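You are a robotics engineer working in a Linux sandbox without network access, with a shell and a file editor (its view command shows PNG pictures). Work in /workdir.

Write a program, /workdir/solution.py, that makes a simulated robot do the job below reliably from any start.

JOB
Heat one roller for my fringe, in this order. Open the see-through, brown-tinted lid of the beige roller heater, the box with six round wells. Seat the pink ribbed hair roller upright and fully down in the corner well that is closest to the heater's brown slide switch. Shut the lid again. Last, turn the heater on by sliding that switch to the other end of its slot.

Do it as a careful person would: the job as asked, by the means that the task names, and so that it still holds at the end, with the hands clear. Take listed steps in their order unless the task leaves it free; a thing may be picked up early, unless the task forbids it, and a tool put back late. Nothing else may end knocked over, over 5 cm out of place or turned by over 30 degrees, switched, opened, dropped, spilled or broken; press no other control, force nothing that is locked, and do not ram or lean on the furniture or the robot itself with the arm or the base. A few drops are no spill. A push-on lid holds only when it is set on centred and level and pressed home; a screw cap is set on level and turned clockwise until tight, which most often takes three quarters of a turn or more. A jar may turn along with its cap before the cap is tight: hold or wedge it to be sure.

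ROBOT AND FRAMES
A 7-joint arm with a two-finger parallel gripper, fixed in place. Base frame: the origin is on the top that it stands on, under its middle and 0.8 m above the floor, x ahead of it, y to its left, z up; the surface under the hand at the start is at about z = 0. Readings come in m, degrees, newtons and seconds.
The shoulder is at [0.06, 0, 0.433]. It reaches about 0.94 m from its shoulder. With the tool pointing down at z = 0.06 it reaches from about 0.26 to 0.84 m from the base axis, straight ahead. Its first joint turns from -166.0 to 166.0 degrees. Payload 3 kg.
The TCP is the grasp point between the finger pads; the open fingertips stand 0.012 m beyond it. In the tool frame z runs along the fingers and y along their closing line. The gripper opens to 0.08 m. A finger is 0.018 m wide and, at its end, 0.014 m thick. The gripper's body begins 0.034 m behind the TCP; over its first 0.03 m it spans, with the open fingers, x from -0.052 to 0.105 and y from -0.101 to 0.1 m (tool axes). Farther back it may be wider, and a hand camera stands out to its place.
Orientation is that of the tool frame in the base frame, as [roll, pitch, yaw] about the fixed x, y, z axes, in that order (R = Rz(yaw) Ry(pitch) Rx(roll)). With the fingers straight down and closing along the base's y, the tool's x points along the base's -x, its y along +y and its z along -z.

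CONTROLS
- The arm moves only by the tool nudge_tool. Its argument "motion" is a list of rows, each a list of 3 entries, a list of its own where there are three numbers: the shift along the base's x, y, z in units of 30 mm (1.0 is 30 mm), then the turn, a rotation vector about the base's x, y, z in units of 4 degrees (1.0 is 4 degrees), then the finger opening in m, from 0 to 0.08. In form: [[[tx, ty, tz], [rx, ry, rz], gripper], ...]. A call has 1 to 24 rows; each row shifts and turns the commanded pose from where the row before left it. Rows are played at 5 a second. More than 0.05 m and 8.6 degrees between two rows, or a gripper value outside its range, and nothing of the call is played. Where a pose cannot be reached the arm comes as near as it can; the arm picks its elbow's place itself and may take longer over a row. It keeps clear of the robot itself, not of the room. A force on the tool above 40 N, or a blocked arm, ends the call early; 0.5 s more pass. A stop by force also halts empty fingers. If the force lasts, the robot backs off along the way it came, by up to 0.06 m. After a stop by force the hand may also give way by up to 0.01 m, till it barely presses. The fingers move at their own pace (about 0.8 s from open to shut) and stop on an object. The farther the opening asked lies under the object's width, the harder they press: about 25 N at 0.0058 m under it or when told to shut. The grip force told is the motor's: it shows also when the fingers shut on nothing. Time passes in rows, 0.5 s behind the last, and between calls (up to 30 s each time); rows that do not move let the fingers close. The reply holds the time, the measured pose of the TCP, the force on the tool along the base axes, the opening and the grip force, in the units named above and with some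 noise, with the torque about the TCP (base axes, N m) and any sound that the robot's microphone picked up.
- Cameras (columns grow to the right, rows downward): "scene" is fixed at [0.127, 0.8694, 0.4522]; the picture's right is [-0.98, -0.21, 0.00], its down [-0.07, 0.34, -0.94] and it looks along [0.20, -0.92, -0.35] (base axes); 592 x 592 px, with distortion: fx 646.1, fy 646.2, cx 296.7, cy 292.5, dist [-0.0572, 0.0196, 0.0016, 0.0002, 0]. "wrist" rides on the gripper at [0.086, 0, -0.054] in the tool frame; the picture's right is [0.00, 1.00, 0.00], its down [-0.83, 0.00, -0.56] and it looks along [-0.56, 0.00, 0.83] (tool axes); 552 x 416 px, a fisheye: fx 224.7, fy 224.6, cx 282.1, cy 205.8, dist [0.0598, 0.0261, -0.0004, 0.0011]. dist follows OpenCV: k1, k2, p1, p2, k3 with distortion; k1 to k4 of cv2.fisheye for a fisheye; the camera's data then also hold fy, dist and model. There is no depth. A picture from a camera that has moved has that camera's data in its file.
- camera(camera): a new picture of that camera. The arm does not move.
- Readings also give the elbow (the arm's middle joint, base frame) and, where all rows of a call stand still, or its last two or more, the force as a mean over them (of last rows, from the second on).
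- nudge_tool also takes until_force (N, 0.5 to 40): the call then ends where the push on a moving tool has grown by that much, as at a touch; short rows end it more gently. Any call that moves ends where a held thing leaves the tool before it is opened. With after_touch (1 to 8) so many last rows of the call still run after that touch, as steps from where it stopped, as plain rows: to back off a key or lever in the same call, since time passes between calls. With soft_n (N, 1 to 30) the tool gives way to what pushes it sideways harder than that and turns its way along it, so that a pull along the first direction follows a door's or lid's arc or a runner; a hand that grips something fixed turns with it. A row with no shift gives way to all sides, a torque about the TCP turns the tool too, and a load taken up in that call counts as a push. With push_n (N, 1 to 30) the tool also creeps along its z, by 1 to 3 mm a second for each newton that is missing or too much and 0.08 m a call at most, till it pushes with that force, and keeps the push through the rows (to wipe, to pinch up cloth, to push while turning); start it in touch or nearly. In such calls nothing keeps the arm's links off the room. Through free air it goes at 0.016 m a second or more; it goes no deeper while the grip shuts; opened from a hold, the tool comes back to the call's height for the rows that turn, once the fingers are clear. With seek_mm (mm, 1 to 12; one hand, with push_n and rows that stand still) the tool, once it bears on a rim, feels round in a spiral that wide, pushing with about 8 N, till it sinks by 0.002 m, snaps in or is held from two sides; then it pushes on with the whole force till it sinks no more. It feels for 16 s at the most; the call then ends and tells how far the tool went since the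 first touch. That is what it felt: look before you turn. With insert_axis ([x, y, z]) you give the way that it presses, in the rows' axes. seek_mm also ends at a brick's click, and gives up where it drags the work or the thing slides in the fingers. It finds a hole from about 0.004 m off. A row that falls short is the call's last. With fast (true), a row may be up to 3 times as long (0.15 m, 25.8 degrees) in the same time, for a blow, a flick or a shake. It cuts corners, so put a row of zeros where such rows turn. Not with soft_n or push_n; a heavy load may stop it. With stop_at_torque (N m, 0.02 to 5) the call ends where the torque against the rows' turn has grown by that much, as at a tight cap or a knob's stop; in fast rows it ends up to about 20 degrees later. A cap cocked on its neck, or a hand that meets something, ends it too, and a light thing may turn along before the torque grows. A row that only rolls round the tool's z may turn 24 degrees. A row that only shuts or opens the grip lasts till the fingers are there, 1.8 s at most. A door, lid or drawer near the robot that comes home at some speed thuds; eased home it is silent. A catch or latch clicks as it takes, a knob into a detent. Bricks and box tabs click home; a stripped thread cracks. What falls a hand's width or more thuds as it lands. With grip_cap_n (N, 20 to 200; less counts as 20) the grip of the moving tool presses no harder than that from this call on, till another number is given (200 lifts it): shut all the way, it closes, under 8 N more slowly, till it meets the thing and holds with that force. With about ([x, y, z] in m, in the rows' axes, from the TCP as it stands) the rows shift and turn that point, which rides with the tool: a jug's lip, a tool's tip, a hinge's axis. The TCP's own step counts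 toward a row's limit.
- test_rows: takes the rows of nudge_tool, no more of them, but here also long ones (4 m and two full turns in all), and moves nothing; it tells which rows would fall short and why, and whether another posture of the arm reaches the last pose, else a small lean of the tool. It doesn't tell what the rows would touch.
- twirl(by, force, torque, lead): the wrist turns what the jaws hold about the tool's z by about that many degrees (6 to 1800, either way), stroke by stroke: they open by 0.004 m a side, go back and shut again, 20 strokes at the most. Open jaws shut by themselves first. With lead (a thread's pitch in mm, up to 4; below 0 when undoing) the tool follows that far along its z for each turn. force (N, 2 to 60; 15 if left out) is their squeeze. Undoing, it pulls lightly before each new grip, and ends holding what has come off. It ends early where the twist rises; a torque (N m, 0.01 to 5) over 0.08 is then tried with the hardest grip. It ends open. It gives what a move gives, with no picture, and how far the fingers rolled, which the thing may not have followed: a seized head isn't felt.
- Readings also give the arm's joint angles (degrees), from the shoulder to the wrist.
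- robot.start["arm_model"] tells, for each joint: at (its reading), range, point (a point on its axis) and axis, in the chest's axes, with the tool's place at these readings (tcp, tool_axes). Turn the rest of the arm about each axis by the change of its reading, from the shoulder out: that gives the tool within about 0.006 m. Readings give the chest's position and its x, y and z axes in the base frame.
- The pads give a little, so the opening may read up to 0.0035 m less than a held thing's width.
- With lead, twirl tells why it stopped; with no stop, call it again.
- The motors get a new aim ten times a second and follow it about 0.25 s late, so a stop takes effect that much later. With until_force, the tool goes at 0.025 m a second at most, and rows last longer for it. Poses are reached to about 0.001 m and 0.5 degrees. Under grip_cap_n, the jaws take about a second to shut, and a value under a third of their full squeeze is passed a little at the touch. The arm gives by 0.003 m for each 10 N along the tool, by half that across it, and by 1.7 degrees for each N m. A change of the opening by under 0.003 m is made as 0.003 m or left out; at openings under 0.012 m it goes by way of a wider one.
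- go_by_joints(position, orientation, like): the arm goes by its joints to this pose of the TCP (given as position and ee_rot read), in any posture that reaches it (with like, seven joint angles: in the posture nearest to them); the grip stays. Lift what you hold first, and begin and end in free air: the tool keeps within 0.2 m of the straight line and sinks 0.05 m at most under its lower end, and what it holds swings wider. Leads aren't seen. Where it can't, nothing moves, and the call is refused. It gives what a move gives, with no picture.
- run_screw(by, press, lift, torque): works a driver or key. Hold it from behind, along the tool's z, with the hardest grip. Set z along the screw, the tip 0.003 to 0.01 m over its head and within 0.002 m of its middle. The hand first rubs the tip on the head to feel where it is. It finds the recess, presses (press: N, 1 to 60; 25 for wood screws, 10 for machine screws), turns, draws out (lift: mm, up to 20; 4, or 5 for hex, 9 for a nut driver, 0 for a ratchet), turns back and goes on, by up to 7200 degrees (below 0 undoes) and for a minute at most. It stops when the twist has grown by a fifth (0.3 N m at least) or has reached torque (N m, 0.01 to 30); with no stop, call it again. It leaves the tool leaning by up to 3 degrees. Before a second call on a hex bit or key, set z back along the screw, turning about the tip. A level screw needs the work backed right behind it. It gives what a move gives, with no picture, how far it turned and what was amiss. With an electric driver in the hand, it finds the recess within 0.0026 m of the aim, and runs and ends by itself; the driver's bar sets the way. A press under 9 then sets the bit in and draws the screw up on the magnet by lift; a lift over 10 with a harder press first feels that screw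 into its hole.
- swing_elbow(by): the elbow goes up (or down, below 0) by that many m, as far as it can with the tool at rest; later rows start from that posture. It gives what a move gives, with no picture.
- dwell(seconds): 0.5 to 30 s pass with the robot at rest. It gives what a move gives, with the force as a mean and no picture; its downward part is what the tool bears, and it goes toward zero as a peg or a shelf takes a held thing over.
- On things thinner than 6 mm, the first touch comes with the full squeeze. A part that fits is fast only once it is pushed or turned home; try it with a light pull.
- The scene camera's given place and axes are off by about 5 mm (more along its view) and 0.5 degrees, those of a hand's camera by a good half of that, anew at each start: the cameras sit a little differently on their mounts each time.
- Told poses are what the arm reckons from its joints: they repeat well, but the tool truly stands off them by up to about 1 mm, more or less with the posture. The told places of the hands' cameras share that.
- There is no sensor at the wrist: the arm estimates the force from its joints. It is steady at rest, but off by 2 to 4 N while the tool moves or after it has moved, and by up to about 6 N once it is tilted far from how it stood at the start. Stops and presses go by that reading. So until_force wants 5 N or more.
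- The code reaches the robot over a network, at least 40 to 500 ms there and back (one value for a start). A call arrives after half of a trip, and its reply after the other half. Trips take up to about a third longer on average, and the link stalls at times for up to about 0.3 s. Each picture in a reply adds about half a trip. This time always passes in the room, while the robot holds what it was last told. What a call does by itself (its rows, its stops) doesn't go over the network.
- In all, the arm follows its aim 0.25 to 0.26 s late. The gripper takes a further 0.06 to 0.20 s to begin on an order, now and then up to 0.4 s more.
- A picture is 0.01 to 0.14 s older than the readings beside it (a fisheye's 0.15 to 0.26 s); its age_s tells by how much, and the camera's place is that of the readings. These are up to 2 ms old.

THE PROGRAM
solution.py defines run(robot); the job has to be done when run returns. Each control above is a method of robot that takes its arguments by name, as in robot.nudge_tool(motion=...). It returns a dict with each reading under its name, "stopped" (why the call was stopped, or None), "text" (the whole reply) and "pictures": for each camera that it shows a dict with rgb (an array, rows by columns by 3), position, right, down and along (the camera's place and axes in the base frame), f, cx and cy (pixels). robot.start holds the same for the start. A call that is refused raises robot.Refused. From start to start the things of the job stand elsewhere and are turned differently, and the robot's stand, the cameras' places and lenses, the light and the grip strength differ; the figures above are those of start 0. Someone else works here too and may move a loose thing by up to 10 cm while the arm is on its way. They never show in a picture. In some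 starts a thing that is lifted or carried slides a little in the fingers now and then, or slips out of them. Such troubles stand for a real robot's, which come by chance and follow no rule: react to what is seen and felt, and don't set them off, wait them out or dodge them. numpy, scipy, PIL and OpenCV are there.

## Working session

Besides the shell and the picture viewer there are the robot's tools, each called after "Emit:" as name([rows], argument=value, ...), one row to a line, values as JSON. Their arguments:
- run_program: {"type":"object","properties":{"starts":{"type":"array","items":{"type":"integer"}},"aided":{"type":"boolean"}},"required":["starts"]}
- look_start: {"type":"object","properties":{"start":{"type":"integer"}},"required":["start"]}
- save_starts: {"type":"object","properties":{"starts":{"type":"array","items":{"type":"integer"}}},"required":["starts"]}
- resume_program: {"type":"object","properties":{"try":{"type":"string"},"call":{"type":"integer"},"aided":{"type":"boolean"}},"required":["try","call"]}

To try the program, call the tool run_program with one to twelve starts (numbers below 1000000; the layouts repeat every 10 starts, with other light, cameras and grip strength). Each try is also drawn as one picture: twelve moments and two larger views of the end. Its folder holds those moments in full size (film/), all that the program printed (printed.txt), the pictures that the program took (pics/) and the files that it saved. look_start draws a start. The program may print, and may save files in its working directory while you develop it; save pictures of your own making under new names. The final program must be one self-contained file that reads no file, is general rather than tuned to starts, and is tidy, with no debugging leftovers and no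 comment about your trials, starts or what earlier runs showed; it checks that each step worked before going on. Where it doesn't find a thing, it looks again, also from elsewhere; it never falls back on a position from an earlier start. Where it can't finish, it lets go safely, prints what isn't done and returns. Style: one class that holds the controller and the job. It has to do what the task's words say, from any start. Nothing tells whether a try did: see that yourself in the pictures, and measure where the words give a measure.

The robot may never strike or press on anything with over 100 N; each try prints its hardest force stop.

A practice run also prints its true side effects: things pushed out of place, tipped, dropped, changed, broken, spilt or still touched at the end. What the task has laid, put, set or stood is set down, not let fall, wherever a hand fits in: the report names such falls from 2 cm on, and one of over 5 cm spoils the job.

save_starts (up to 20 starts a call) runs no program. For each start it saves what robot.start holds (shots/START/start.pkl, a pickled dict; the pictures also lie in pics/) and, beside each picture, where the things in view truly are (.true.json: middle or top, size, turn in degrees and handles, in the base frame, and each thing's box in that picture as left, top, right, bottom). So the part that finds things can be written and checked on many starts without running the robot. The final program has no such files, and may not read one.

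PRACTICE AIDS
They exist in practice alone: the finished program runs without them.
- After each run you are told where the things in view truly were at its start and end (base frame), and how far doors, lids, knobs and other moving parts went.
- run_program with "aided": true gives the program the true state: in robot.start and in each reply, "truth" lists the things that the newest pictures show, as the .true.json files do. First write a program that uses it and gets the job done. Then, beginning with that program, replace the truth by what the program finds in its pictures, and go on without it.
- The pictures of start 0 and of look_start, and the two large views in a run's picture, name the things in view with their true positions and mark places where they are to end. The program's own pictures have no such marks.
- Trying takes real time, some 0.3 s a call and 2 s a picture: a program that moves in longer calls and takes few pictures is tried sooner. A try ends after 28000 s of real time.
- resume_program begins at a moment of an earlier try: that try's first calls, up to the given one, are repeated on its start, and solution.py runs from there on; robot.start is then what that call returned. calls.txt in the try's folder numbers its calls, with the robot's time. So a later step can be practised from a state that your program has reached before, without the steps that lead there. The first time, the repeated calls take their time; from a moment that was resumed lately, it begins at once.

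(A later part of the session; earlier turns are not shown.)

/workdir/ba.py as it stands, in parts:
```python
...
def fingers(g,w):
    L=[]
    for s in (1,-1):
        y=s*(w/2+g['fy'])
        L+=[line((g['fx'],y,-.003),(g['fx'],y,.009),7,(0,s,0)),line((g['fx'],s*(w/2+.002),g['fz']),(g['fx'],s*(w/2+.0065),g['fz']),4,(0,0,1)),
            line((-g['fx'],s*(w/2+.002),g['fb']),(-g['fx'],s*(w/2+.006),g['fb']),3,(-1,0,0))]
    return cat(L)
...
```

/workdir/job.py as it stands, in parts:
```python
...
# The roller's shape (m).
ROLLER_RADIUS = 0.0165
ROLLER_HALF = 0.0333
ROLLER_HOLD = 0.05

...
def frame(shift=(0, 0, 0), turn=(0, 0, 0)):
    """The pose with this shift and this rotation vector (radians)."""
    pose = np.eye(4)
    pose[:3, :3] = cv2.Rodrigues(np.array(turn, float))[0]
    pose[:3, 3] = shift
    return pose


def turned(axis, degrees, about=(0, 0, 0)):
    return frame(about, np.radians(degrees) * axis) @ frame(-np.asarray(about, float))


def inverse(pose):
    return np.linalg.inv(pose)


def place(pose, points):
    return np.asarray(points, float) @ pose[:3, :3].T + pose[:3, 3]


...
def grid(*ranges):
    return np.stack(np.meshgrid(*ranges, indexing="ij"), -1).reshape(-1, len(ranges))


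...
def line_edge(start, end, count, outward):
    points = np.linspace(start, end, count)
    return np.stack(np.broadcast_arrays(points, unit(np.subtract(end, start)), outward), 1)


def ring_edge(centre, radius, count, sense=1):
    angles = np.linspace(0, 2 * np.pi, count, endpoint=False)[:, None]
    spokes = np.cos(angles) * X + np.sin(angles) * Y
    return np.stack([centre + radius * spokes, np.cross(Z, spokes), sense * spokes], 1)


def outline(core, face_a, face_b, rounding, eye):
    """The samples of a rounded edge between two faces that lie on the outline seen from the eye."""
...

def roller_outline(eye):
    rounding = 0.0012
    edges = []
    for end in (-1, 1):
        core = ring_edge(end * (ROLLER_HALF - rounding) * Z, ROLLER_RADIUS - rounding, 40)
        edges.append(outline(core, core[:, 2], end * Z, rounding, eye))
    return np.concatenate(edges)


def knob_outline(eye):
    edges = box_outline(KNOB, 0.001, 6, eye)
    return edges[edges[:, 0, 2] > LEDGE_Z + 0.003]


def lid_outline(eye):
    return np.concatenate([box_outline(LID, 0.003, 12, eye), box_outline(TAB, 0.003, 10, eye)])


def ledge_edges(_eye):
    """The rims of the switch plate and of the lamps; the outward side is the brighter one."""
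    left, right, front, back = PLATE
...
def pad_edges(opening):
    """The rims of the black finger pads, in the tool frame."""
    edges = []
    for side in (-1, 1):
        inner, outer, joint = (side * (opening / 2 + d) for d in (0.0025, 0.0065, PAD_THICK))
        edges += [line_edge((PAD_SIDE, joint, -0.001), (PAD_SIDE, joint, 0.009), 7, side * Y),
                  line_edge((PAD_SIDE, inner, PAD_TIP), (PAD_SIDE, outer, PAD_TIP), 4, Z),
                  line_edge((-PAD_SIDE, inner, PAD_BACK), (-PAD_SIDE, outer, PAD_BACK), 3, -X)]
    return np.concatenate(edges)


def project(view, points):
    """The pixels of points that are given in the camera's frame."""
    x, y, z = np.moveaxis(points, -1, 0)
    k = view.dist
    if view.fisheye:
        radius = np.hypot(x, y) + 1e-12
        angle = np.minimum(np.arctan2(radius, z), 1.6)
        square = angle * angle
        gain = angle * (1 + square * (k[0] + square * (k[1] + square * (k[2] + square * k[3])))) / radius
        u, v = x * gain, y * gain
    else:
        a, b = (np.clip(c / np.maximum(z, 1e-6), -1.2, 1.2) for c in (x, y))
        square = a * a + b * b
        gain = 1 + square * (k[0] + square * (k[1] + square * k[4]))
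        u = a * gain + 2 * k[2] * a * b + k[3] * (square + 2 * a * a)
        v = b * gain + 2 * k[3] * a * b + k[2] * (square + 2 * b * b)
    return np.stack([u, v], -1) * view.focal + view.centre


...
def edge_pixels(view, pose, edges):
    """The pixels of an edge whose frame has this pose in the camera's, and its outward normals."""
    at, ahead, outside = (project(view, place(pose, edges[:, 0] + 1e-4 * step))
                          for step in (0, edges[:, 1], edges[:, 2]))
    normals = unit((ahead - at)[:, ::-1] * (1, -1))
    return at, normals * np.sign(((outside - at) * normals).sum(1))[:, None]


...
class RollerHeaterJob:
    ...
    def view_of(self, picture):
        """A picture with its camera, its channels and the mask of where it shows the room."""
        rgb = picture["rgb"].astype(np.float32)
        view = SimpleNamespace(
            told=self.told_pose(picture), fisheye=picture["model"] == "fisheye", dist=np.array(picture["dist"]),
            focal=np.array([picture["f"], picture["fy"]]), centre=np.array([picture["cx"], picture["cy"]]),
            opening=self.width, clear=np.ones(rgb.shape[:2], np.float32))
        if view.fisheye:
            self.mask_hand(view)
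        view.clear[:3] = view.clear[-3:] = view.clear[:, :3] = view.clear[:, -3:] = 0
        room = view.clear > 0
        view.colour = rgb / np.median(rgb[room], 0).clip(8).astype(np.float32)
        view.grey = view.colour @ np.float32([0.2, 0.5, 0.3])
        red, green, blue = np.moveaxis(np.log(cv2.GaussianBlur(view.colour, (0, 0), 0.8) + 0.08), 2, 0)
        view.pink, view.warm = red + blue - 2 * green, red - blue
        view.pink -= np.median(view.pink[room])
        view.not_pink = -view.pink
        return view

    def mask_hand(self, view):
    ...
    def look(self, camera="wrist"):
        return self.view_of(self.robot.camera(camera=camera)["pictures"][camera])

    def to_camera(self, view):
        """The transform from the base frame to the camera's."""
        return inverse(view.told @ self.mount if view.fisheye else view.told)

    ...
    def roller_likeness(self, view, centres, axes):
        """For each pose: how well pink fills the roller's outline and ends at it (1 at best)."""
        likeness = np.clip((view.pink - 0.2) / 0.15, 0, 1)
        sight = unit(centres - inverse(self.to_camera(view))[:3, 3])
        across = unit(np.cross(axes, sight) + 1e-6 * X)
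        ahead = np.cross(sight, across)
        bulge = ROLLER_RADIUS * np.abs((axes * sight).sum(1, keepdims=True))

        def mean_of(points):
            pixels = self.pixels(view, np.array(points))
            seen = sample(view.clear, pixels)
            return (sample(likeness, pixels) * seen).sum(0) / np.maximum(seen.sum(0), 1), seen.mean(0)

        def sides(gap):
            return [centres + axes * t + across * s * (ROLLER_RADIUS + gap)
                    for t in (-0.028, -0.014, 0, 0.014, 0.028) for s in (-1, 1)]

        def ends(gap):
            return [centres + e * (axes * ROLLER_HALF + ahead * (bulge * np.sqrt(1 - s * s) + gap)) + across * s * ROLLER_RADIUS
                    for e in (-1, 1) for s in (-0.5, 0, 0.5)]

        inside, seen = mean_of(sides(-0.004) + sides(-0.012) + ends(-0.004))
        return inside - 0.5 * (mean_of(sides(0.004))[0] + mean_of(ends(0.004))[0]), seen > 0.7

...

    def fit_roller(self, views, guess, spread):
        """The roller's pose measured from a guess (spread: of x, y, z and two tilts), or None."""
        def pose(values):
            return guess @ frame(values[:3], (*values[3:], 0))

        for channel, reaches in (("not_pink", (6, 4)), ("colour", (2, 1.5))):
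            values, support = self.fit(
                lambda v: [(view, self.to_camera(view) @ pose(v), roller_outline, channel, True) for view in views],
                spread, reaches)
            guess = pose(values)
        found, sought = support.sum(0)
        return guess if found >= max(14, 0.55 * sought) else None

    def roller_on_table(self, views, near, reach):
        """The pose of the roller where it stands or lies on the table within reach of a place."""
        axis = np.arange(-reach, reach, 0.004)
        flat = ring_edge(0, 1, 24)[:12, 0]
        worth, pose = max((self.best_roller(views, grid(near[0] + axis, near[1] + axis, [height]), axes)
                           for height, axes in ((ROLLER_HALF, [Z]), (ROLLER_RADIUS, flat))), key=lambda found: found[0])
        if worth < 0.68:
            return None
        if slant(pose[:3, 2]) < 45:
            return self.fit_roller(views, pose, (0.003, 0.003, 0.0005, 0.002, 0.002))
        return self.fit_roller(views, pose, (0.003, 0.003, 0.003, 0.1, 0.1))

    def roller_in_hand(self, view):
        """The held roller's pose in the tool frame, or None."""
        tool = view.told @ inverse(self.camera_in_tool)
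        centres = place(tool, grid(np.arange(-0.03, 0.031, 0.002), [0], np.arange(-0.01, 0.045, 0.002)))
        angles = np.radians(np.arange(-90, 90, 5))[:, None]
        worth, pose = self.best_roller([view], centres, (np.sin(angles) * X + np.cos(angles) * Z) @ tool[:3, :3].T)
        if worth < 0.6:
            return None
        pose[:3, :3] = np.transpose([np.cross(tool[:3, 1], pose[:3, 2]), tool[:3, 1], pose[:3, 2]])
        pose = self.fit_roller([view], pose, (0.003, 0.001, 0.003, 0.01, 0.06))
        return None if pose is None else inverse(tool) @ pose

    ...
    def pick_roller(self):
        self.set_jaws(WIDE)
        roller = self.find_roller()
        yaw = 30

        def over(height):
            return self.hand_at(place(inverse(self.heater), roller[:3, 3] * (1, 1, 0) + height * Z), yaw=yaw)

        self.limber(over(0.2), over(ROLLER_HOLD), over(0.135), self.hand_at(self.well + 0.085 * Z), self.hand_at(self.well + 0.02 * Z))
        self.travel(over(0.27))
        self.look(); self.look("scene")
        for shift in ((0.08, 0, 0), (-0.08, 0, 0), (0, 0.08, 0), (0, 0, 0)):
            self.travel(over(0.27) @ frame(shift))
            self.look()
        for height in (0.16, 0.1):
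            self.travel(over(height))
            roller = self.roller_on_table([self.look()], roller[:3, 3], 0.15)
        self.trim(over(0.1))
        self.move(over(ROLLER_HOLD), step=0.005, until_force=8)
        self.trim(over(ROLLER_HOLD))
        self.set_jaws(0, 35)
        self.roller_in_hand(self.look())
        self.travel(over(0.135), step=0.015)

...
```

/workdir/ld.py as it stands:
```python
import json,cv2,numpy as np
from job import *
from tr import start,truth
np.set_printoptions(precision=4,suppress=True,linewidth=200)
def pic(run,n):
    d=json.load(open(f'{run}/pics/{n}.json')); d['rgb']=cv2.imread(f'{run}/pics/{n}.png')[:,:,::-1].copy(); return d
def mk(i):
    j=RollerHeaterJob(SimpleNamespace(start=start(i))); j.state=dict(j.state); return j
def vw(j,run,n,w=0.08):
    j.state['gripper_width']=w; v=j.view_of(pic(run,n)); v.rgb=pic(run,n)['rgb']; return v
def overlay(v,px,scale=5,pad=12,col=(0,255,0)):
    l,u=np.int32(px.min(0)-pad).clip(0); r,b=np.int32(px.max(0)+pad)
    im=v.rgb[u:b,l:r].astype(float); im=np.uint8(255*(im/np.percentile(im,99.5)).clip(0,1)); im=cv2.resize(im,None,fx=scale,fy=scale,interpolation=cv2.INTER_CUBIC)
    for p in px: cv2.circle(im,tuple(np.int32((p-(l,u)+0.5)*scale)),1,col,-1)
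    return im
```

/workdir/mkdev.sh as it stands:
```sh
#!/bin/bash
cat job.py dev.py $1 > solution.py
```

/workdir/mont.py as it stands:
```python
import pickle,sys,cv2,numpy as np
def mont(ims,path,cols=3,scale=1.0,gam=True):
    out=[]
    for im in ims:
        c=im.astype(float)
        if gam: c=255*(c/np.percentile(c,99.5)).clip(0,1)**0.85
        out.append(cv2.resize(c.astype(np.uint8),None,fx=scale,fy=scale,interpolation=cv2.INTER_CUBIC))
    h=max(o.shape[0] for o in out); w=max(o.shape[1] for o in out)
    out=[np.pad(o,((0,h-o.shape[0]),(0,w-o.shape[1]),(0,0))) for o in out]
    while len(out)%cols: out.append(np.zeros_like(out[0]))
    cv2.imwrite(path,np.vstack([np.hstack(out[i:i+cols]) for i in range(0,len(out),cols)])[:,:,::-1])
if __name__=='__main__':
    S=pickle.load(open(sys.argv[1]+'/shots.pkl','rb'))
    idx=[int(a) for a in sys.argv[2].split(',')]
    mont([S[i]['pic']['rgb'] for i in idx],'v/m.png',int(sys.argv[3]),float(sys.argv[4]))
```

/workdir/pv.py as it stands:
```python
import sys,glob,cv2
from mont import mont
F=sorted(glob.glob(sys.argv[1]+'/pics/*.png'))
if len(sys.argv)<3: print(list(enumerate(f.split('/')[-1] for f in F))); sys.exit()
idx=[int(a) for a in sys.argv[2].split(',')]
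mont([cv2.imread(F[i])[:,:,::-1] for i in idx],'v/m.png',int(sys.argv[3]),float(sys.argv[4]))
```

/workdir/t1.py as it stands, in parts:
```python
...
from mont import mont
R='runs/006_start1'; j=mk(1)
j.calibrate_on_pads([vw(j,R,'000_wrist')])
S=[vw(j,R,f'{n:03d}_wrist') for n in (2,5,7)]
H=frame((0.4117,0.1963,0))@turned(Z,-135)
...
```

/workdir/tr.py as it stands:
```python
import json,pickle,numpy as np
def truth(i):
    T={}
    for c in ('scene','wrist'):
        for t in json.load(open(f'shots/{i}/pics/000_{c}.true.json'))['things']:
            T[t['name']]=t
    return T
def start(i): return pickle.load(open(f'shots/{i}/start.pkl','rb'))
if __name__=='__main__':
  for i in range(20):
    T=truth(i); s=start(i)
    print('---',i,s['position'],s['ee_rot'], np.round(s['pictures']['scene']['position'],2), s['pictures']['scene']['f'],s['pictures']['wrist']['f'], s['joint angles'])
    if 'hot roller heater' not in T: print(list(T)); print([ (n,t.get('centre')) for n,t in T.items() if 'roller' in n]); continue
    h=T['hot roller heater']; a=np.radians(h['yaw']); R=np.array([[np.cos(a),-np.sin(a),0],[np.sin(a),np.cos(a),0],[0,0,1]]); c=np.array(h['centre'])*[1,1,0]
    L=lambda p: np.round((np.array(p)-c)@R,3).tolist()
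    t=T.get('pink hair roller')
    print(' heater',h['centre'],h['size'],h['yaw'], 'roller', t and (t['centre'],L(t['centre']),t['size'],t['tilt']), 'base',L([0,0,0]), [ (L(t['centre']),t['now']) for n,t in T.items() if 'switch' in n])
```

View /workdir/v/m.png

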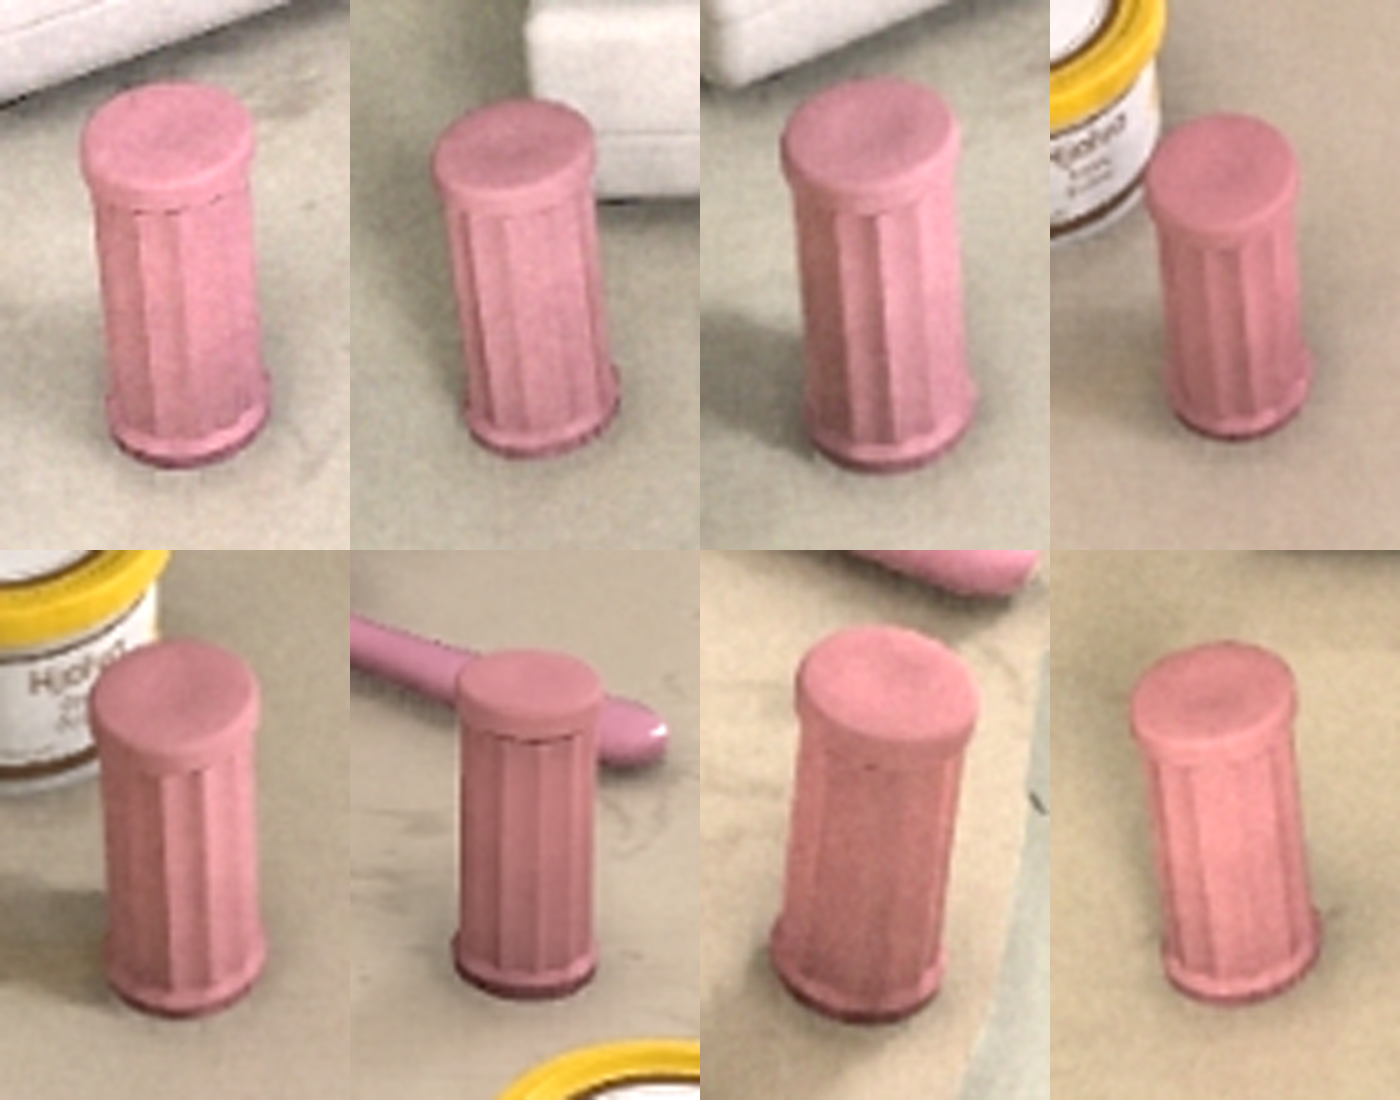

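```bash
cd /workdir
python - <<'E'
s=open('job.py').read()
s=s.replace('''ROLLER_RADIUS = 0.0165
ROLLER_HALF = 0.0333
''','''ROLLER_RADIUS, BARREL_RADIUS, FOOT_RADIUS = 0.0162, 0.0147, 0.0158
ROLLER_HALF, CAP_LENGTH, FOOT_LENGTH = 0.0338, 0.0075, 0.003
''')
a=s.index("def roller_outline(eye):"); b=s.index("def knob_outline")
s=s[:a]+'''def roller_outline(eye):
    """The outline of the roller, whose z points to its cap."""
    edges = []
    for end, radius, rounding in ((1, ROLLER_RADIUS, 0.0014), (-1, FOOT_RADIUS, 0.0003)):
        core = ring_edge(end * (ROLLER_HALF - rounding) * Z, radius - rounding, 40)
        edges.append(outline(core, core[:, 2], end * Z, rounding, eye))
    distance = max(np.hypot(*eye[:2]), 0.02)
    low, high = FOOT_LENGTH - ROLLER_HALF, ROLLER_HALF - CAP_LENGTH
    hidden_low, hidden_high = (0.001 + 0.007 * abs(eye[2] - z) / distance for z in (low, high))
    for radius, start, end, count in ((BARREL_RADIUS, low + hidden_low, high - hidden_high, 8),
                                      (ROLLER_RADIUS, high + 0.001, ROLLER_HALF - 0.003, 3)):
        for side in (-1, 1):
            angle = np.arctan2(eye[1], eye[0]) + side * np.arccos(radius / distance)
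            spoke = np.cos(angle) * X + np.sin(angle) * Y
            if start < end:
                edges.append(line_edge(radius * spoke + start * Z, radius * spoke + end * Z, count, spoke))
    return np.concatenate(edges)


'''+s[b:]
s=s.replace('''        if view.fisheye:
            self.mask_hand(view)
        view.clear[:3] = view.clear[-3:] = view.clear[:, :3] = view.clear[:, -3:] = 0
''','''        view.clear[:3] = view.clear[-3:] = view.clear[:, :3] = view.clear[:, -3:] = 0
        if view.fisheye:
            self.mask_hand(view)
''')
s=s.replace('''        for side in (-1, 1):
            tip = grid(''','''        view.with_fingers = view.clear.copy()
        for side in (-1, 1):
            tip = grid(''')
s=s.replace('''        tool = view.told @ inverse(self.camera_in_tool)
        centres = place(tool, grid(''','''        view = SimpleNamespace(**{**vars(view), "clear": view.with_fingers})
        tool = view.told @ inverse(self.camera_in_tool)
        centres = place(tool, grid(''')
s=s.replace('''        inside, seen = mean_of(sides(-0.004) + sides(-0.012) + ends(-0.004))
        return inside - 0.5 * (mean_of(sides(0.004))[0] + mean_of(ends(0.004))[0]), seen > 0.7''','''        inside, seen = mean_of(sides(-0.003) + sides(-0.012) + ends(-0.002) + ends(-0.005))
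        outside = mean_of(sides(0.001) + sides(0.004))[0] + mean_of(ends(0.002) + ends(0.005))[0]
        return inside - outside / 2, seen > 0.7''')
open('job.py','w').write(s)
E
cat > t2.py <<'E'
from ld import *
from mont import mont
import time
R='runs/006_start1'; j=mk(1)
j.mount=frame((-0.0022,-0.0009,0.005),(-0.0012,0.0011,0.0053)); j.heater=frame((0.4117,0.1963,0))@turned(Z,-135)
f0=j.fit
def fit(*a):
    r=f0(*a); j.s=r[1].tolist(); return r
j.fit=fit
for n in (44,46,49,51,54,56,58,61):
    p=j.roller_on_table([vw(j,R,f'{n:03d}_wrist')],(0.37,0.36),0.1); print(n,p[:3,3],j.s)
ims=[]
for n in (68,71,75,79):
    v=vw(j,R,f'{n:03d}_wrist',0.033); t=time.time(); p=j.roller_in_hand(v); print(n,p[:3,3],p[:3,2],j.s,time.time()-t)
    pose=j.to_camera(v)@v.told@inverse(j.camera_in_tool)@p; ims.append(overlay(v,edge_pixels(v,pose,roller_outline(inverse(pose)[:3,3]))[0],4))
mont(ims,'v/m.png',4,1,False)
E
python t2.py
```

```text
44 [0.3707 0.3687 0.0336] [[62, 62]]
46 [0.3712 0.3686 0.0335] [[62, 62]]
49 [0.3694 0.3679 0.0333] [[61, 62]]
51 [0.3709 0.368  0.0337] [[40, 46]]
54 [0.3703 0.3686 0.0336] [[62, 62]]
56 [0.3701 0.3676 0.0337] [[62, 62]]
58 [0.3701 0.3679 0.0333] [[62, 62]]
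61 [0.3703 0.3677 0.033 ] [[58, 62]]
68 [0.0012 0.0001 0.0171] [ 0.0088 -0.0036 -1.    ] [[60, 62]] 0.37841033935546875
71 [0.0014 0.     0.0171] [ 0.0064 -0.0025 -1.    ] [[60, 62]] 0.2904033660888672
75 [0.001  0.     0.0193] [ 0.0414 -0.0057 -0.9991] [[38, 62]] 0.2677764892578125
79 [0.0011 0.     0.0196] [ 0.0662 -0.0014 -0.9978] [[37, 62]] 0.26967620849609375
```

View /workdir/v/m.png

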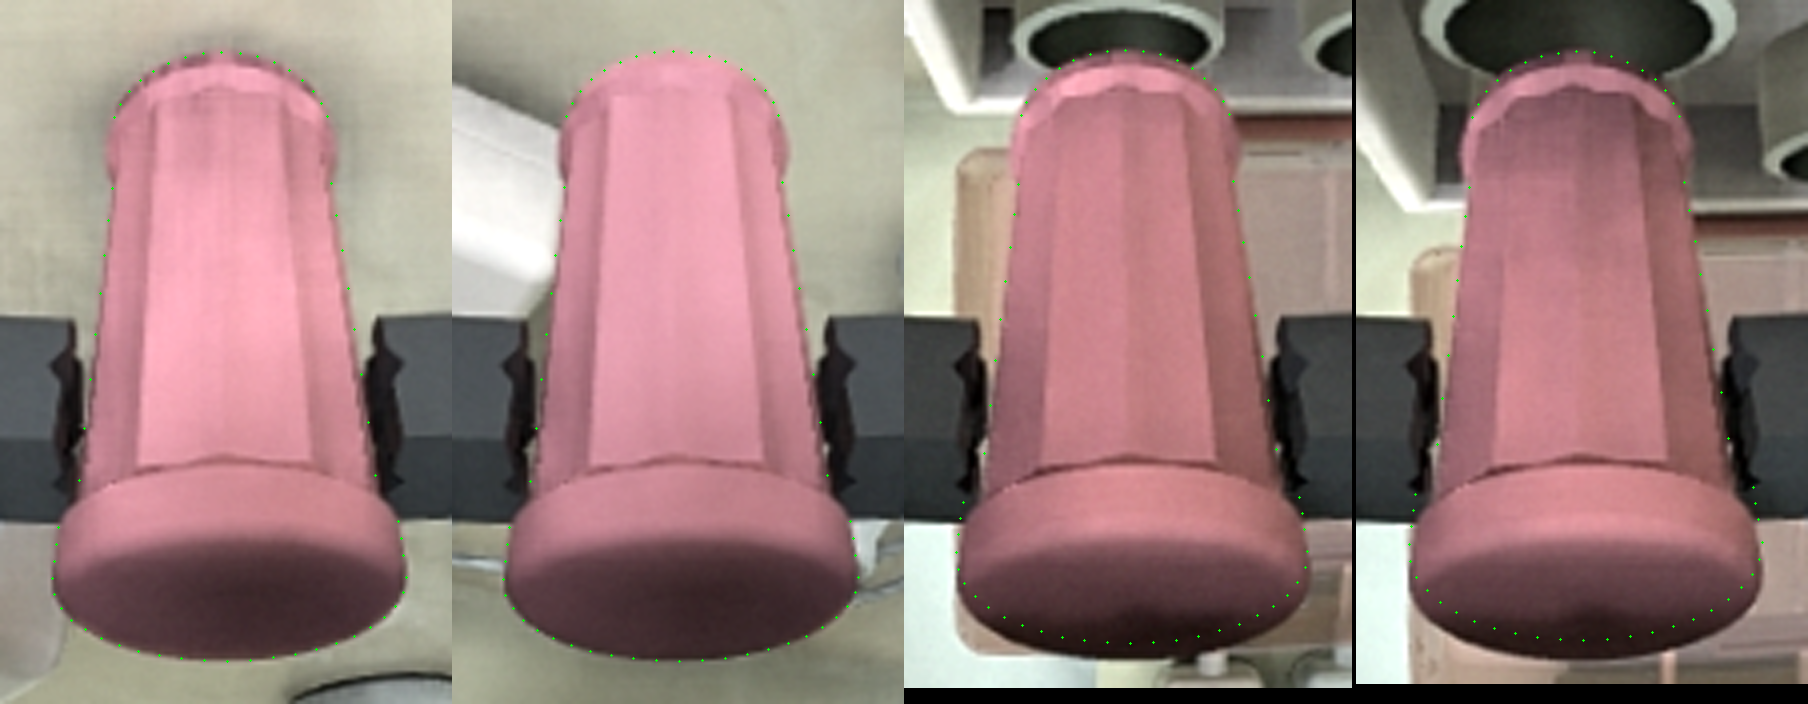

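```bash
cd /workdir && python - <<'E'
s=open('job.py').read()
a=s.index("    def fit_roller(self"); b=s.index("    def roller_on_table(")
s=s[:a]+'''    def fit_roller(self, views, guess, spread):
        """The roller's pose measured from a guess (spread: of x, y, z and two tilts), or None."""
        def refined(start, channel, reaches):
            def pose(values):
                return start @ frame(values[:3], (*values[3:], 0))

            values, support = self.fit(
                lambda v: [(view, self.to_camera(view) @ pose(v), roller_outline, channel, True) for view in views],
                spread, reaches)
            found, sought = support.sum(0)
            return found / max(sought, 25), pose(values)

        by_colour = refined(guess, "not_pink", (6, 4))[1]
        share, pose = max((refined(start, "colour", reaches) for start in (by_colour, guess)
                           for reaches in ((2, 1.5), (7, 4, 2, 1.5))), key=lambda fitted: fitted[0])
        return pose if share > 0.6 else None

'''+s[b:]
s=s.replace("self.look(); self.look(\"scene\")","self.look(\"scene\")")
open('job.py','w').write(s)
E
python t2.py; ./mkdev.sh
```

```text
44 [0.3707 0.3687 0.0336] [[62, 62]]
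46 [0.3712 0.3686 0.0335] [[62, 62]]
49 [0.3694 0.3679 0.0333] [[61, 62]]
51 [0.3709 0.368  0.0337] [[40, 46]]
54 [0.3703 0.3686 0.0336] [[62, 62]]
56 [0.3701 0.3676 0.0337] [[62, 62]]
58 [0.3701 0.3679 0.0333] [[62, 62]]
61 [0.3703 0.3677 0.033 ] [[58, 62]]
68 [0.0012 0.0001 0.0171] [ 0.0088 -0.0036 -1.    ] [[60, 62]] 0.44018054008483887
71 [0.0014 0.     0.0171] [ 0.0064 -0.0025 -1.    ] [[59, 62]] 0.35996437072753906
75 [ 0.0016 -0.      0.017 ] [ 0.0134 -0.0032 -0.9999] [[42, 62]] 0.34244441986083984
79 [0.0007 0.     0.0173] [ 0.048  -0.0045 -0.9988] [[36, 62]] 0.3545849323272705
```

Emit:
run_program(starts=[1], aided=true)

```text
start 1: the program ran to its end; ended at 179 s after 120 calls; force stops 1, the hardest at 40 N; side effects: none; picture: runs/007_start1/film.png
truly, at the start (base frame, m): roller heater lid middle [0.425, 0.183, 0.097], turned to -0.0 degrees (shut 0.0, open 100.0); pink hair roller middle [0.373, 0.367, 0.035], turned 137.0 degrees; front right roller well top [0.36, 0.161, 0.03], turned -135.0 degrees; roller heater switch middle [0.326, 0.206, 0.062], slid to 0.0 (shut 0.0, open 0.018); hot roller heater plug middle [0.546, 0.02, 0.24], turned -135.0 degrees; toothbrush charger plug middle [0.58, 0.054, 0.24], turned -135.0 degrees; small spray bottle trigger middle [0.328, -0.089, 0.18], turned to -0.0 degrees (shut 0.0, open 20.0); hot roller heater cord middle [0.421, 0.039, 0.031]; hot roller heater middle [0.412, 0.196, 0.028], turned -135.0 degrees; toothbrush head middle [0.508, 0.418, 0.193], turned -135.0 degrees; small spray bottle middle [0.315, -0.117, 0.112], turned -115.0 degrees; toothbrush button middle [0.498, 0.428, 0.104], slid to -0.0 (shut 0.0, open 0.002); toothbrush charger cord middle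 [0.665, 0.269, 0.025]; electric toothbrush middle [0.509, 0.417, 0.084], turned -135.0 degrees; hand mirror middle [0.206, 0.218, 0.006], turned -93.0 degrees; toothbrush charger middle [0.65, 0.354, 0.017], turned -135.0 degrees
truly, at the end (base frame, m): roller heater lid middle [0.429, 0.177, 0.097], turned to -0.0 degrees (shut 0.0, open 100.0); pink hair roller middle [0.364, 0.156, 0.065], turned 107.0 degrees; front right roller well top [0.364, 0.155, 0.03], turned -135.0 degrees; roller heater switch middle [0.317, 0.187, 0.062], slid to 0.018 (shut 0.0, open 0.018); hot roller heater middle [0.416, 0.191, 0.028], turned -135.0 degrees; toothbrush head middle [0.508, 0.418, 0.193], turned -135.0 degrees; hand mirror middle [0.206, 0.218, 0.006], turned -93.0 degrees; toothbrush button middle [0.498, 0.428, 0.104], slid to -0.0 (shut 0.0, open 0.002); hot roller heater cord middle [0.422, 0.038, 0.031]; electric toothbrush middle [0.509, 0.417, 0.084], turned -135.0 degrees; lid middle [0.424, 0.46, 0.048], turned -125.0 degrees; body butter jar middle [0.424, 0.46, 0.025], turned -125.0 degrees; small spray bottle trigger middle [0.328, -0.089, 0.18], turned to -0.0 degrees (shut 0.0, open 20.0); toothbrush charger cord middle [0.665, 0.269, 0.025]; small spray bottle middle [0.315, -0.117, 0.112], turned -115.0 degrees; toothbrush charger middle [0.65, 0.354, 0.017], turned -135.0 degrees
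truly, parts that move: roller heater lid turns from 0 (shut) to 100 (open) degrees: -0 at the start, -0 to 100 on the way, -0 at the end; roller heater switch slides from 0 (shut) to 18 (open) mm: 0 at the start, 0 to 18 on the way, 18 at the end; small spray bottle trigger turns from 0 (shut) to 20 (open) degrees: -0 at the start, -0 to -0 on the way, -0 at the end; toothbrush button slides from 0 (shut) to 2 (open) mm: -0 at the start, -0 to -0 on the way, -0 at the end; cleaner start key slides from 0 (shut) to 2 (open) mm: -0 at the start, -0 to -0 on the way, -0 at the end
[108  48 -41 149  95  18  25] -0.0 -0.0 {'grip_cap_n': 30}  
  #105 158s [ 0.0524 -0.0712  0.0709] F [ 5. -1.  8.] w 0.0112 27 q [108  47 -41 149  95  18  25] -0.0 -0.0   
  #106 161s [ 0.0726 -0.0711  0.0707] F [-7. -2.  6.] w 0.0112 28 q [109  47 -40 151 101  18  20] -0.0 0.018   
  #107 162s [ 0.0726 -0.0711  0.0707] F [-1. -0.  0.] w 0.0112 27 q [109  47 -40 151 100  18  20] -0.0 0.018   
  #108 163s [ 0.0726 -0.0711  0.0707] F [-1. -0.  0.] w 0.0323 0 q [109  47 -40 151 100  18  20] -0.0 0.018 {'grip_cap_n': 25}  
  #109 165s [ 0.0729 -0.0773  0.0997] F [ 1.  1. -1.] w 0.0323 0 q [112  40 -43 155  91  16  28] -0.0 0.018   
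  #110 166s [ 0.0624 -0.0851  0.145 ] F [ 1.  0. -1.] w 0.0323 0 q [124  32 -58 160  70  18  44] -0.0 0.018   
fit_heater [0.0s] True err [ 0.5 -1.2  0.1] -0.0 [[31, 40]] at [0.4149 0.191  0.0001]
measure_knob [0.2s] (np.float64(0.02051651117536945), 0.018, [[9, 18]])
  #112 168s [ 0.0739 -0.0748  0.0891] F [1. 1. 3.] w 0.0323 0 q [108  41 -40 154  92  15  26] -0.0 0.018   
  #113 169s [ 0.0743 -0.0741  0.0911] F [1. 0. 1.] w 0.0323 0 q [108  41 -40 154  94  14  24] -0.0 0.018   
  #114 170s [ 0.0745 -0.074   0.0898] F [1. 0. 1.] w 0.0323 0 q [108  41 -40 154  94  14  25] -0.0 0.018   
  #115 172s [ 0.0748 -0.0701  0.0698] F [ 1. -1.  1.] w 0.0323 0 q [107  46 -38 151 100  16  20] -0.0 0.018 {'until_force': 7} {'stops so far': '1, the hardest at 40 N', 'stopped in row 7': 'the force on the tool passed its limit at 40 N (the readings are from after the stop); the commanded pose is now the measured one'} stopped in row 7: the force on the tool passed its limit at 40 N (the readings are from af
  #116 174s [ 0.0747 -0.0702  0.0699] F [ 1. -1.  1.] w 0.0323 0 q [107  46 -38 151 100  16  20] -0.0 0.018 {'grip_cap_n': 25} {'stops so far': '1, the hardest at 40 N'} 
  #117 175s [ 0.0746 -0.0769  0.0997] F [ 1.  0. -1.] w 0.0323 0 q [110  38 -41 155  90  14  28] -0.0 0.018  {'stops so far': '1, the hardest at 40 N'} 
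  #118 176s [ 0.0627 -0.085   0.1435] F [ 1. -0. -1.] w 0.0323 0 q [121  30 -55 161  67  15  47] -0.0 0.018  {'stops so far': '1, the hardest at 40 N'} 
fit_heater [0.1s] True err [ 0.1 -0.6  0. ] 0.2 [[30, 40]] at [0.4156 0.1909 0.    ]
measure_knob [0.2s] (np.float64(0.018010787533068208), 0.018, [[8, 18]])
  #120 178s [ 0.0204 -0.0806  0.2208] F [ 1. -0. -0.] w 0.08 0 q [142  24 -92 159  50  33  49] -0.0 0.018  {'stops so far': '1, the hardest at 40 N'} 
Done: the roller is in its well, the lid is shut and the heater is on.
```

```bash
cd /workdir && cut -c1-190 runs/007_start1/printed.txt | sed -n '/#52 /,/#107 /p'; ls runs/007_start1; python pv.py runs/007_start1 -8,-7,-6,-5,-4,-3,-2,-1 3 1.1
```

```text
  #52 74s [-0.0921 -0.1578  0.0987] F [ 1. -0. -0.] w 0.08 0 q [ 53  30  -3 137   4  12  62] 100.0 0.0   
  #53 76s [-0.091  -0.1569  0.0484] F [0. 0. 1.] w 0.08 0 q [ 51  39  -1 134   5   7  61] 100.0 0.0 {'until_force': 8}  
  #54 78s [-0.0921 -0.1582  0.0488] F [ 1.  0. -0.] w 0.08 0 q [ 52  39  -1 134   5   8  61] 100.0 0.0   
  #55 78s [-0.0914 -0.1563  0.0495] F [ 1. -0.  1.] w 0.08 0 q [ 52  39  -1 134   5   7  61] 100.0 0.0   
  #56 81s [-0.0916 -0.1569  0.0493] F [1. 0. 1.] w 0.0329 32 q [ 52  39  -1 134   5   7  61] 100.0 0.0 {'grip_cap_n': 35}  
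best_roller [0.4s] 1.0
fit_roller [0.1s] c [0.3703 0.3675 0.0327] ax [-0.014 -0.003  1.   ] errH [ 0.9 -1.6 -2.3] tilt 0 [[56, 62]]
roller_in_hand [0.5s] c [0.0007 0.0001 0.0173] ax [ 0.007 -0.004 -1.   ]
  #58 84s [-0.091  -0.1575  0.1342] F [ 0.  0. -0.] w 0.0329 31 q [ 54  24  -3 139   4  17  62] 100.0 0.0   
best_roller [0.5s] 1.0
fit_roller [0.1s] c [0.3694 0.3673 0.1175] ax [-0.006  0.002  1.   ] errH [ 1.6 -2.  -1.5] tilt 0 [[60, 62]]
roller_in_hand [0.6s] c [0.0008 0.     0.0172] ax [ 0.005 -0.003 -1.   ]
  #60 89s [ 0.0627 -0.011   0.1361] F [ 1. -2.  0.] w 0.0329 31 q [ 32  13  -1 164  16   3  60] 100.0 0.0   
best_roller [0.5s] 1.0
fit_roller [0.2s] c [0.3634 0.1564 0.1197] ax [ 0.003 -0.011  1.   ] errH [ 0.1 -2.1 -1.3] tilt 1 [[52, 61]]
roller_in_hand [0.8s] c [ 0.0007 -0.      0.0172] ax [-0.     0.001 -1.   ]
fit_heater [0.1s] True err [ 0.4 -1.6 -0.2] -0.1 [[37, 40], [135, 142]] at [ 0.4157  0.1919 -0.0002]
  #62 91s [ 0.0613 -0.013   0.1156] F [ 0. -0.  0.] w 0.0329 32 q [ 30  18   1 162  17  -1  60] 100.0 0.0   
  #63 92s [ 0.0613 -0.0116  0.1162] F [ 1. -2.  0.] w 0.0329 31 q [ 32  18   0 162  17   0  60] 100.0 0.0   
best_roller [0.6s] 1.0
fit_roller [0.2s] c [0.3631 0.1577 0.0987] ax [0.002 0.003 1.   ] errH [ 0.1 -2.5 -2.3] tilt 0 [[54, 61]]
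roller_in_hand [0.8s] c [ 0.0007 -0.      0.0172] ax [ 0.002 -0.    -1.   ]
fit_heater [0.1s] True err [ 0.4 -1.2 -0.2] -0.2 [[35, 40], [125, 131]] at [ 0.416   0.1916 -0.0002]
  #65 94s [ 0.0622 -0.0123  0.109 ] F [-0. -1.  1.] w 0.0329 31 q [ 30  20   1 162  17  -1  59] 100.0 0.0   
  #66 95s [ 0.0611 -0.012   0.1092] F [ 1. -1.  1.] w 0.0329 31 q [ 30  20   1 162  17  -1  60] 100.0 0.0   
  #67 99s [ 0.0609 -0.012   0.0806] F [ 2. -2.  4.] w 0.0329 32 q [ 27  27   4 159  17  -7  59] 100.0 0.0 {'until_force': 6} {'stopped in row 17': "the force on the tool changed by as much a
best_roller [0.6s] 0.93
fit_roller [0.2s] c [0.357  0.1635 0.0954] ax [ 0.082 -0.066  0.994] errH [  0.4 -10.9  30.4] tilt 0 [[22, 32]]
roller_in_hand [0.8s] c [ 0.0092 -0.0003 -0.0152] ax [-0.104  0.017 -0.994]
  #69 102s [ 0.061  -0.0119  0.0805] F [ 1. -1.  2.] w 0.0549 0 q [ 27  27   4 159  17  -7  59] 100.0 0.0 {'grip_cap_n': 25}  
  #70 104s [ 0.0622 -0.0132  0.1331] F [-0. -1. -1.] w 0.0549 0 q [ 34  14  -2 164  17   2  60] 100.0 0.0   
  #72 105s [ 0.0298 -0.0295  0.1707] F [ 1. -1. -2.] w 0.0549 0 q [ 47   7 -13 161   8  12  71] 100.0 0.0   
fit_heater [0.1s] True err [ 0.3 -1.1 -0.2] -0.1 [[38, 40], [168, 192]] at [ 0.4161  0.1916 -0.0002]
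  #74 107s [ 0.0302 -0.0297  0.1704] F [ 1. -1. -2.] w 0.0619 0 q [ 47   7 -14 161   6  12  72] 100.0 0.0 {'grip_cap_n': 25}  
  #75 110s [ 0.0304 -0.0294  0.1705] F [ 1. -1. -0.] w 0.0619 0 q [ 77  10 -39 160  26  14  58] 100.0 0.0 {'like': array([ 78.,  10., -40., 160.,  26.,  14.,  58.])}  
limber [1.0s] 
  #76 113s [-0.0009  0.1651  0.2505] F [2. 1. 3.] w 0.0619 0 q [ 95  29 -80 148 -53  12 118] 100.0 0.0   
  #77 114s [0.0003 0.1644 0.2184] F [1. 2. 4.] w 0.0619 0 q [ 90  38 -74 149 -45   4 116] 100.0 0.0   
measure_lid [1.3s] (np.float64(101.54341958453355), 100.0, [[52, 95]])
  #79 117s [0.0002 0.1724 0.2032] F [3. 1. 3.] w 0.0619 0 q [ 87  42 -71 148 -39   1 112] 100.0 0.0   
  #80 119s [-0.0002  0.1789  0.1826] F [3. 1. 3.] w 0.0619 0 q [ 84  47 -66 148 -30  -3 106] 100.0 0.0 {'until_force': 8}  
  #81 120s [-0.0003  0.1796  0.1816] F [1. 2. 3.] w 0.0619 0 q [ 85  48 -65 148 -22  -4 100] 100.0 0.0   
  #82 121s [-0.0002  0.1798  0.1824] F [2. 1. 2.] w 0.0619 0 q [ 85  48 -66 148 -22  -3 100] 100.0 0.0   
  #83 124s [-0.0003  0.1798  0.1823] F [2. 1. 2.] w 0.0398 22 q [ 85  48 -66 148 -22  -4 100] 100.0 0.0 {'grip_cap_n': 25}  
  #84 125s [0.0003 0.1679 0.1906] F [2. 4. 2.] w 0.0399 23 q [ 83  39 -65 149 -24   0  97] 94.0 0.0   
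  #85 126s [0.     0.148  0.2003] F [ 0.  3. -1.] w 0.0399 22 q [ 79  26 -62 150 -25   6  91] 84.9 0.0   
  #86 128s [-0.0001  0.1245  0.2071] F [3. 3. 2.] w 0.0399 22 q [ 69  15 -53 151 -21  12  83] 74.7 0.0   
  #87 130s [0.     0.0869 0.2095] F [1. 3. 3.] w 0.0399 22 q [ 67  10 -47 152 -16  16  80] 59.5 0.0   
  #88 132s [0.     0.0502 0.2017] F [3. 1. 4.] w 0.0399 22 q [ 63   8 -39 154  -3  17  72] 44.5 -0.0   
  #89 134s [0.     0.0159 0.1841] F [-3.  2. -1.] w 0.0399 22 q [ 58  10 -28 154  15  18  61] 29.1 0.0   
  #90 136s [ 0.0004 -0.0128  0.1581] F [2. 1. 1.] w 0.0399 23 q [ 57  14 -22 154  22  13  59] 13.8 0.0   
  #91 137s [ 0.0001 -0.0277  0.1373] F [2. 3. 2.] w 0.0399 22 q [ 54  18 -16 154  27  10  58] 3.7 0.0   
  #92 139s [ 0.0002 -0.0325  0.129 ] F [2. 1. 1.] w 0.0398 22 q [ 53  20 -14 153  29   9  56] -0.0 0.0 {'until_force': 15} {'heard': 'thud', 'stopped in row 3': "the force on the tool change
  #93 140s [ 0.0002 -0.0326  0.1289] F [1. 0. 1.] w 0.0618 0 q [ 53  20 -13 153  29   9  56] -0.0 0.0 {'grip_cap_n': 25}  
  #94 142s [ 0.0001 -0.0326  0.1693] F [ 1. -1.  0.] w 0.0618 0 q [ 61  12 -24 156  18  14  65] -0.0 0.0   
  #95 143s [-0.0001 -0.0335  0.1693] F [ 0. -0.  0.] w 0.0618 0 q [ 61  12 -24 156  18  14  65] -0.0 0.0   
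fit_heater [0.0s] True err [-0.1 -0.9 -0. ] -0.2 [[38, 40]] at [ 0.4155  0.1912 -0.    ]
measure_lid [1.1s] (np.float64(-0.01488044961502255), -0.0, [[62, 119]])
  #97 147s [-0.0005 -0.0332  0.1696] F [ 1. -1. -1.] w 0.0618 0 q [ 88  17 -47 154  40  19  50] -0.0 0.0 {'like': array([ 90.,  18., -48., 154.,  42.,  19.,  48.])}  
  #98 148s [-0.0013 -0.0334  0.1693] F [ 1. -1. -1.] w 0.0618 0 q [103  25 -60 151  56  26  38] -0.0 0.0 {'like': array([106.,  27., -61., 151.,  59.,  27.,  36.])}  
  #99 149s [-0.0006 -0.0339  0.1694] F [1. 1. 1.] w 0.0618 0 q [110  32 -65 150  64  32  33] -0.0 0.0 {'like': array([112.,  34., -67., 150.,  67.,  34.,  32.])}  
limber [0.6s] 
  #100 150s [ 0.0626 -0.085   0.1438] F [-0.  1.  1.] w 0.0369 0 q [126  35 -58 160  73  18  44] -0.0 0.0   
fit_heater [0.0s] True err [-0.2 -0.6  0.1] 0.1 [[38, 40]] at [0.4159 0.1911 0.0001]
measure_knob [0.1s] (np.float64(-0.0028611939020082707), 0.0, [[5, 18]])
  #102 153s [ 0.0509 -0.0745  0.0898] F [ 1. -0.  3.] w 0.0318 0 q [111  44 -44 151  88  18  30] -0.0 0.0   
  #103 155s [ 0.0512 -0.0712  0.071 ] F [0. 0. 2.] w 0.0318 0 q [108  48 -41 149  94  19  26] -0.0 0.0 {'until_force': 7}  
  #104 157s [ 0.0524 -0.0713  0.0709] F [4. 0. 1.] w 0.0112 27 q [108  48 -41 149  95  18  25] -0.0 -0.0 {'grip_cap_n': 30}  
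  #105 158s [ 0.0524 -0.0712  0.0709] F [ 5. -1.  8.] w 0.0112 27 q [108  47 -41 149  95  18  25] -0.0 -0.0   
  #106 161s [ 0.0726 -0.0711  0.0707] F [-7. -2.  6.] w 0.0112 28 q [109  47 -40 151 101  18  20] -0.0 0.018   
  #107 162s [ 0.0726 -0.0711  0.0707] F [-1. -0.  0.] w 0.0112 27 q [109  47 -40 151 100  18  20] -0.0 0.018   
calls.txt
film
film.png
log.pkl
pics
printed.txt
solution.py
```

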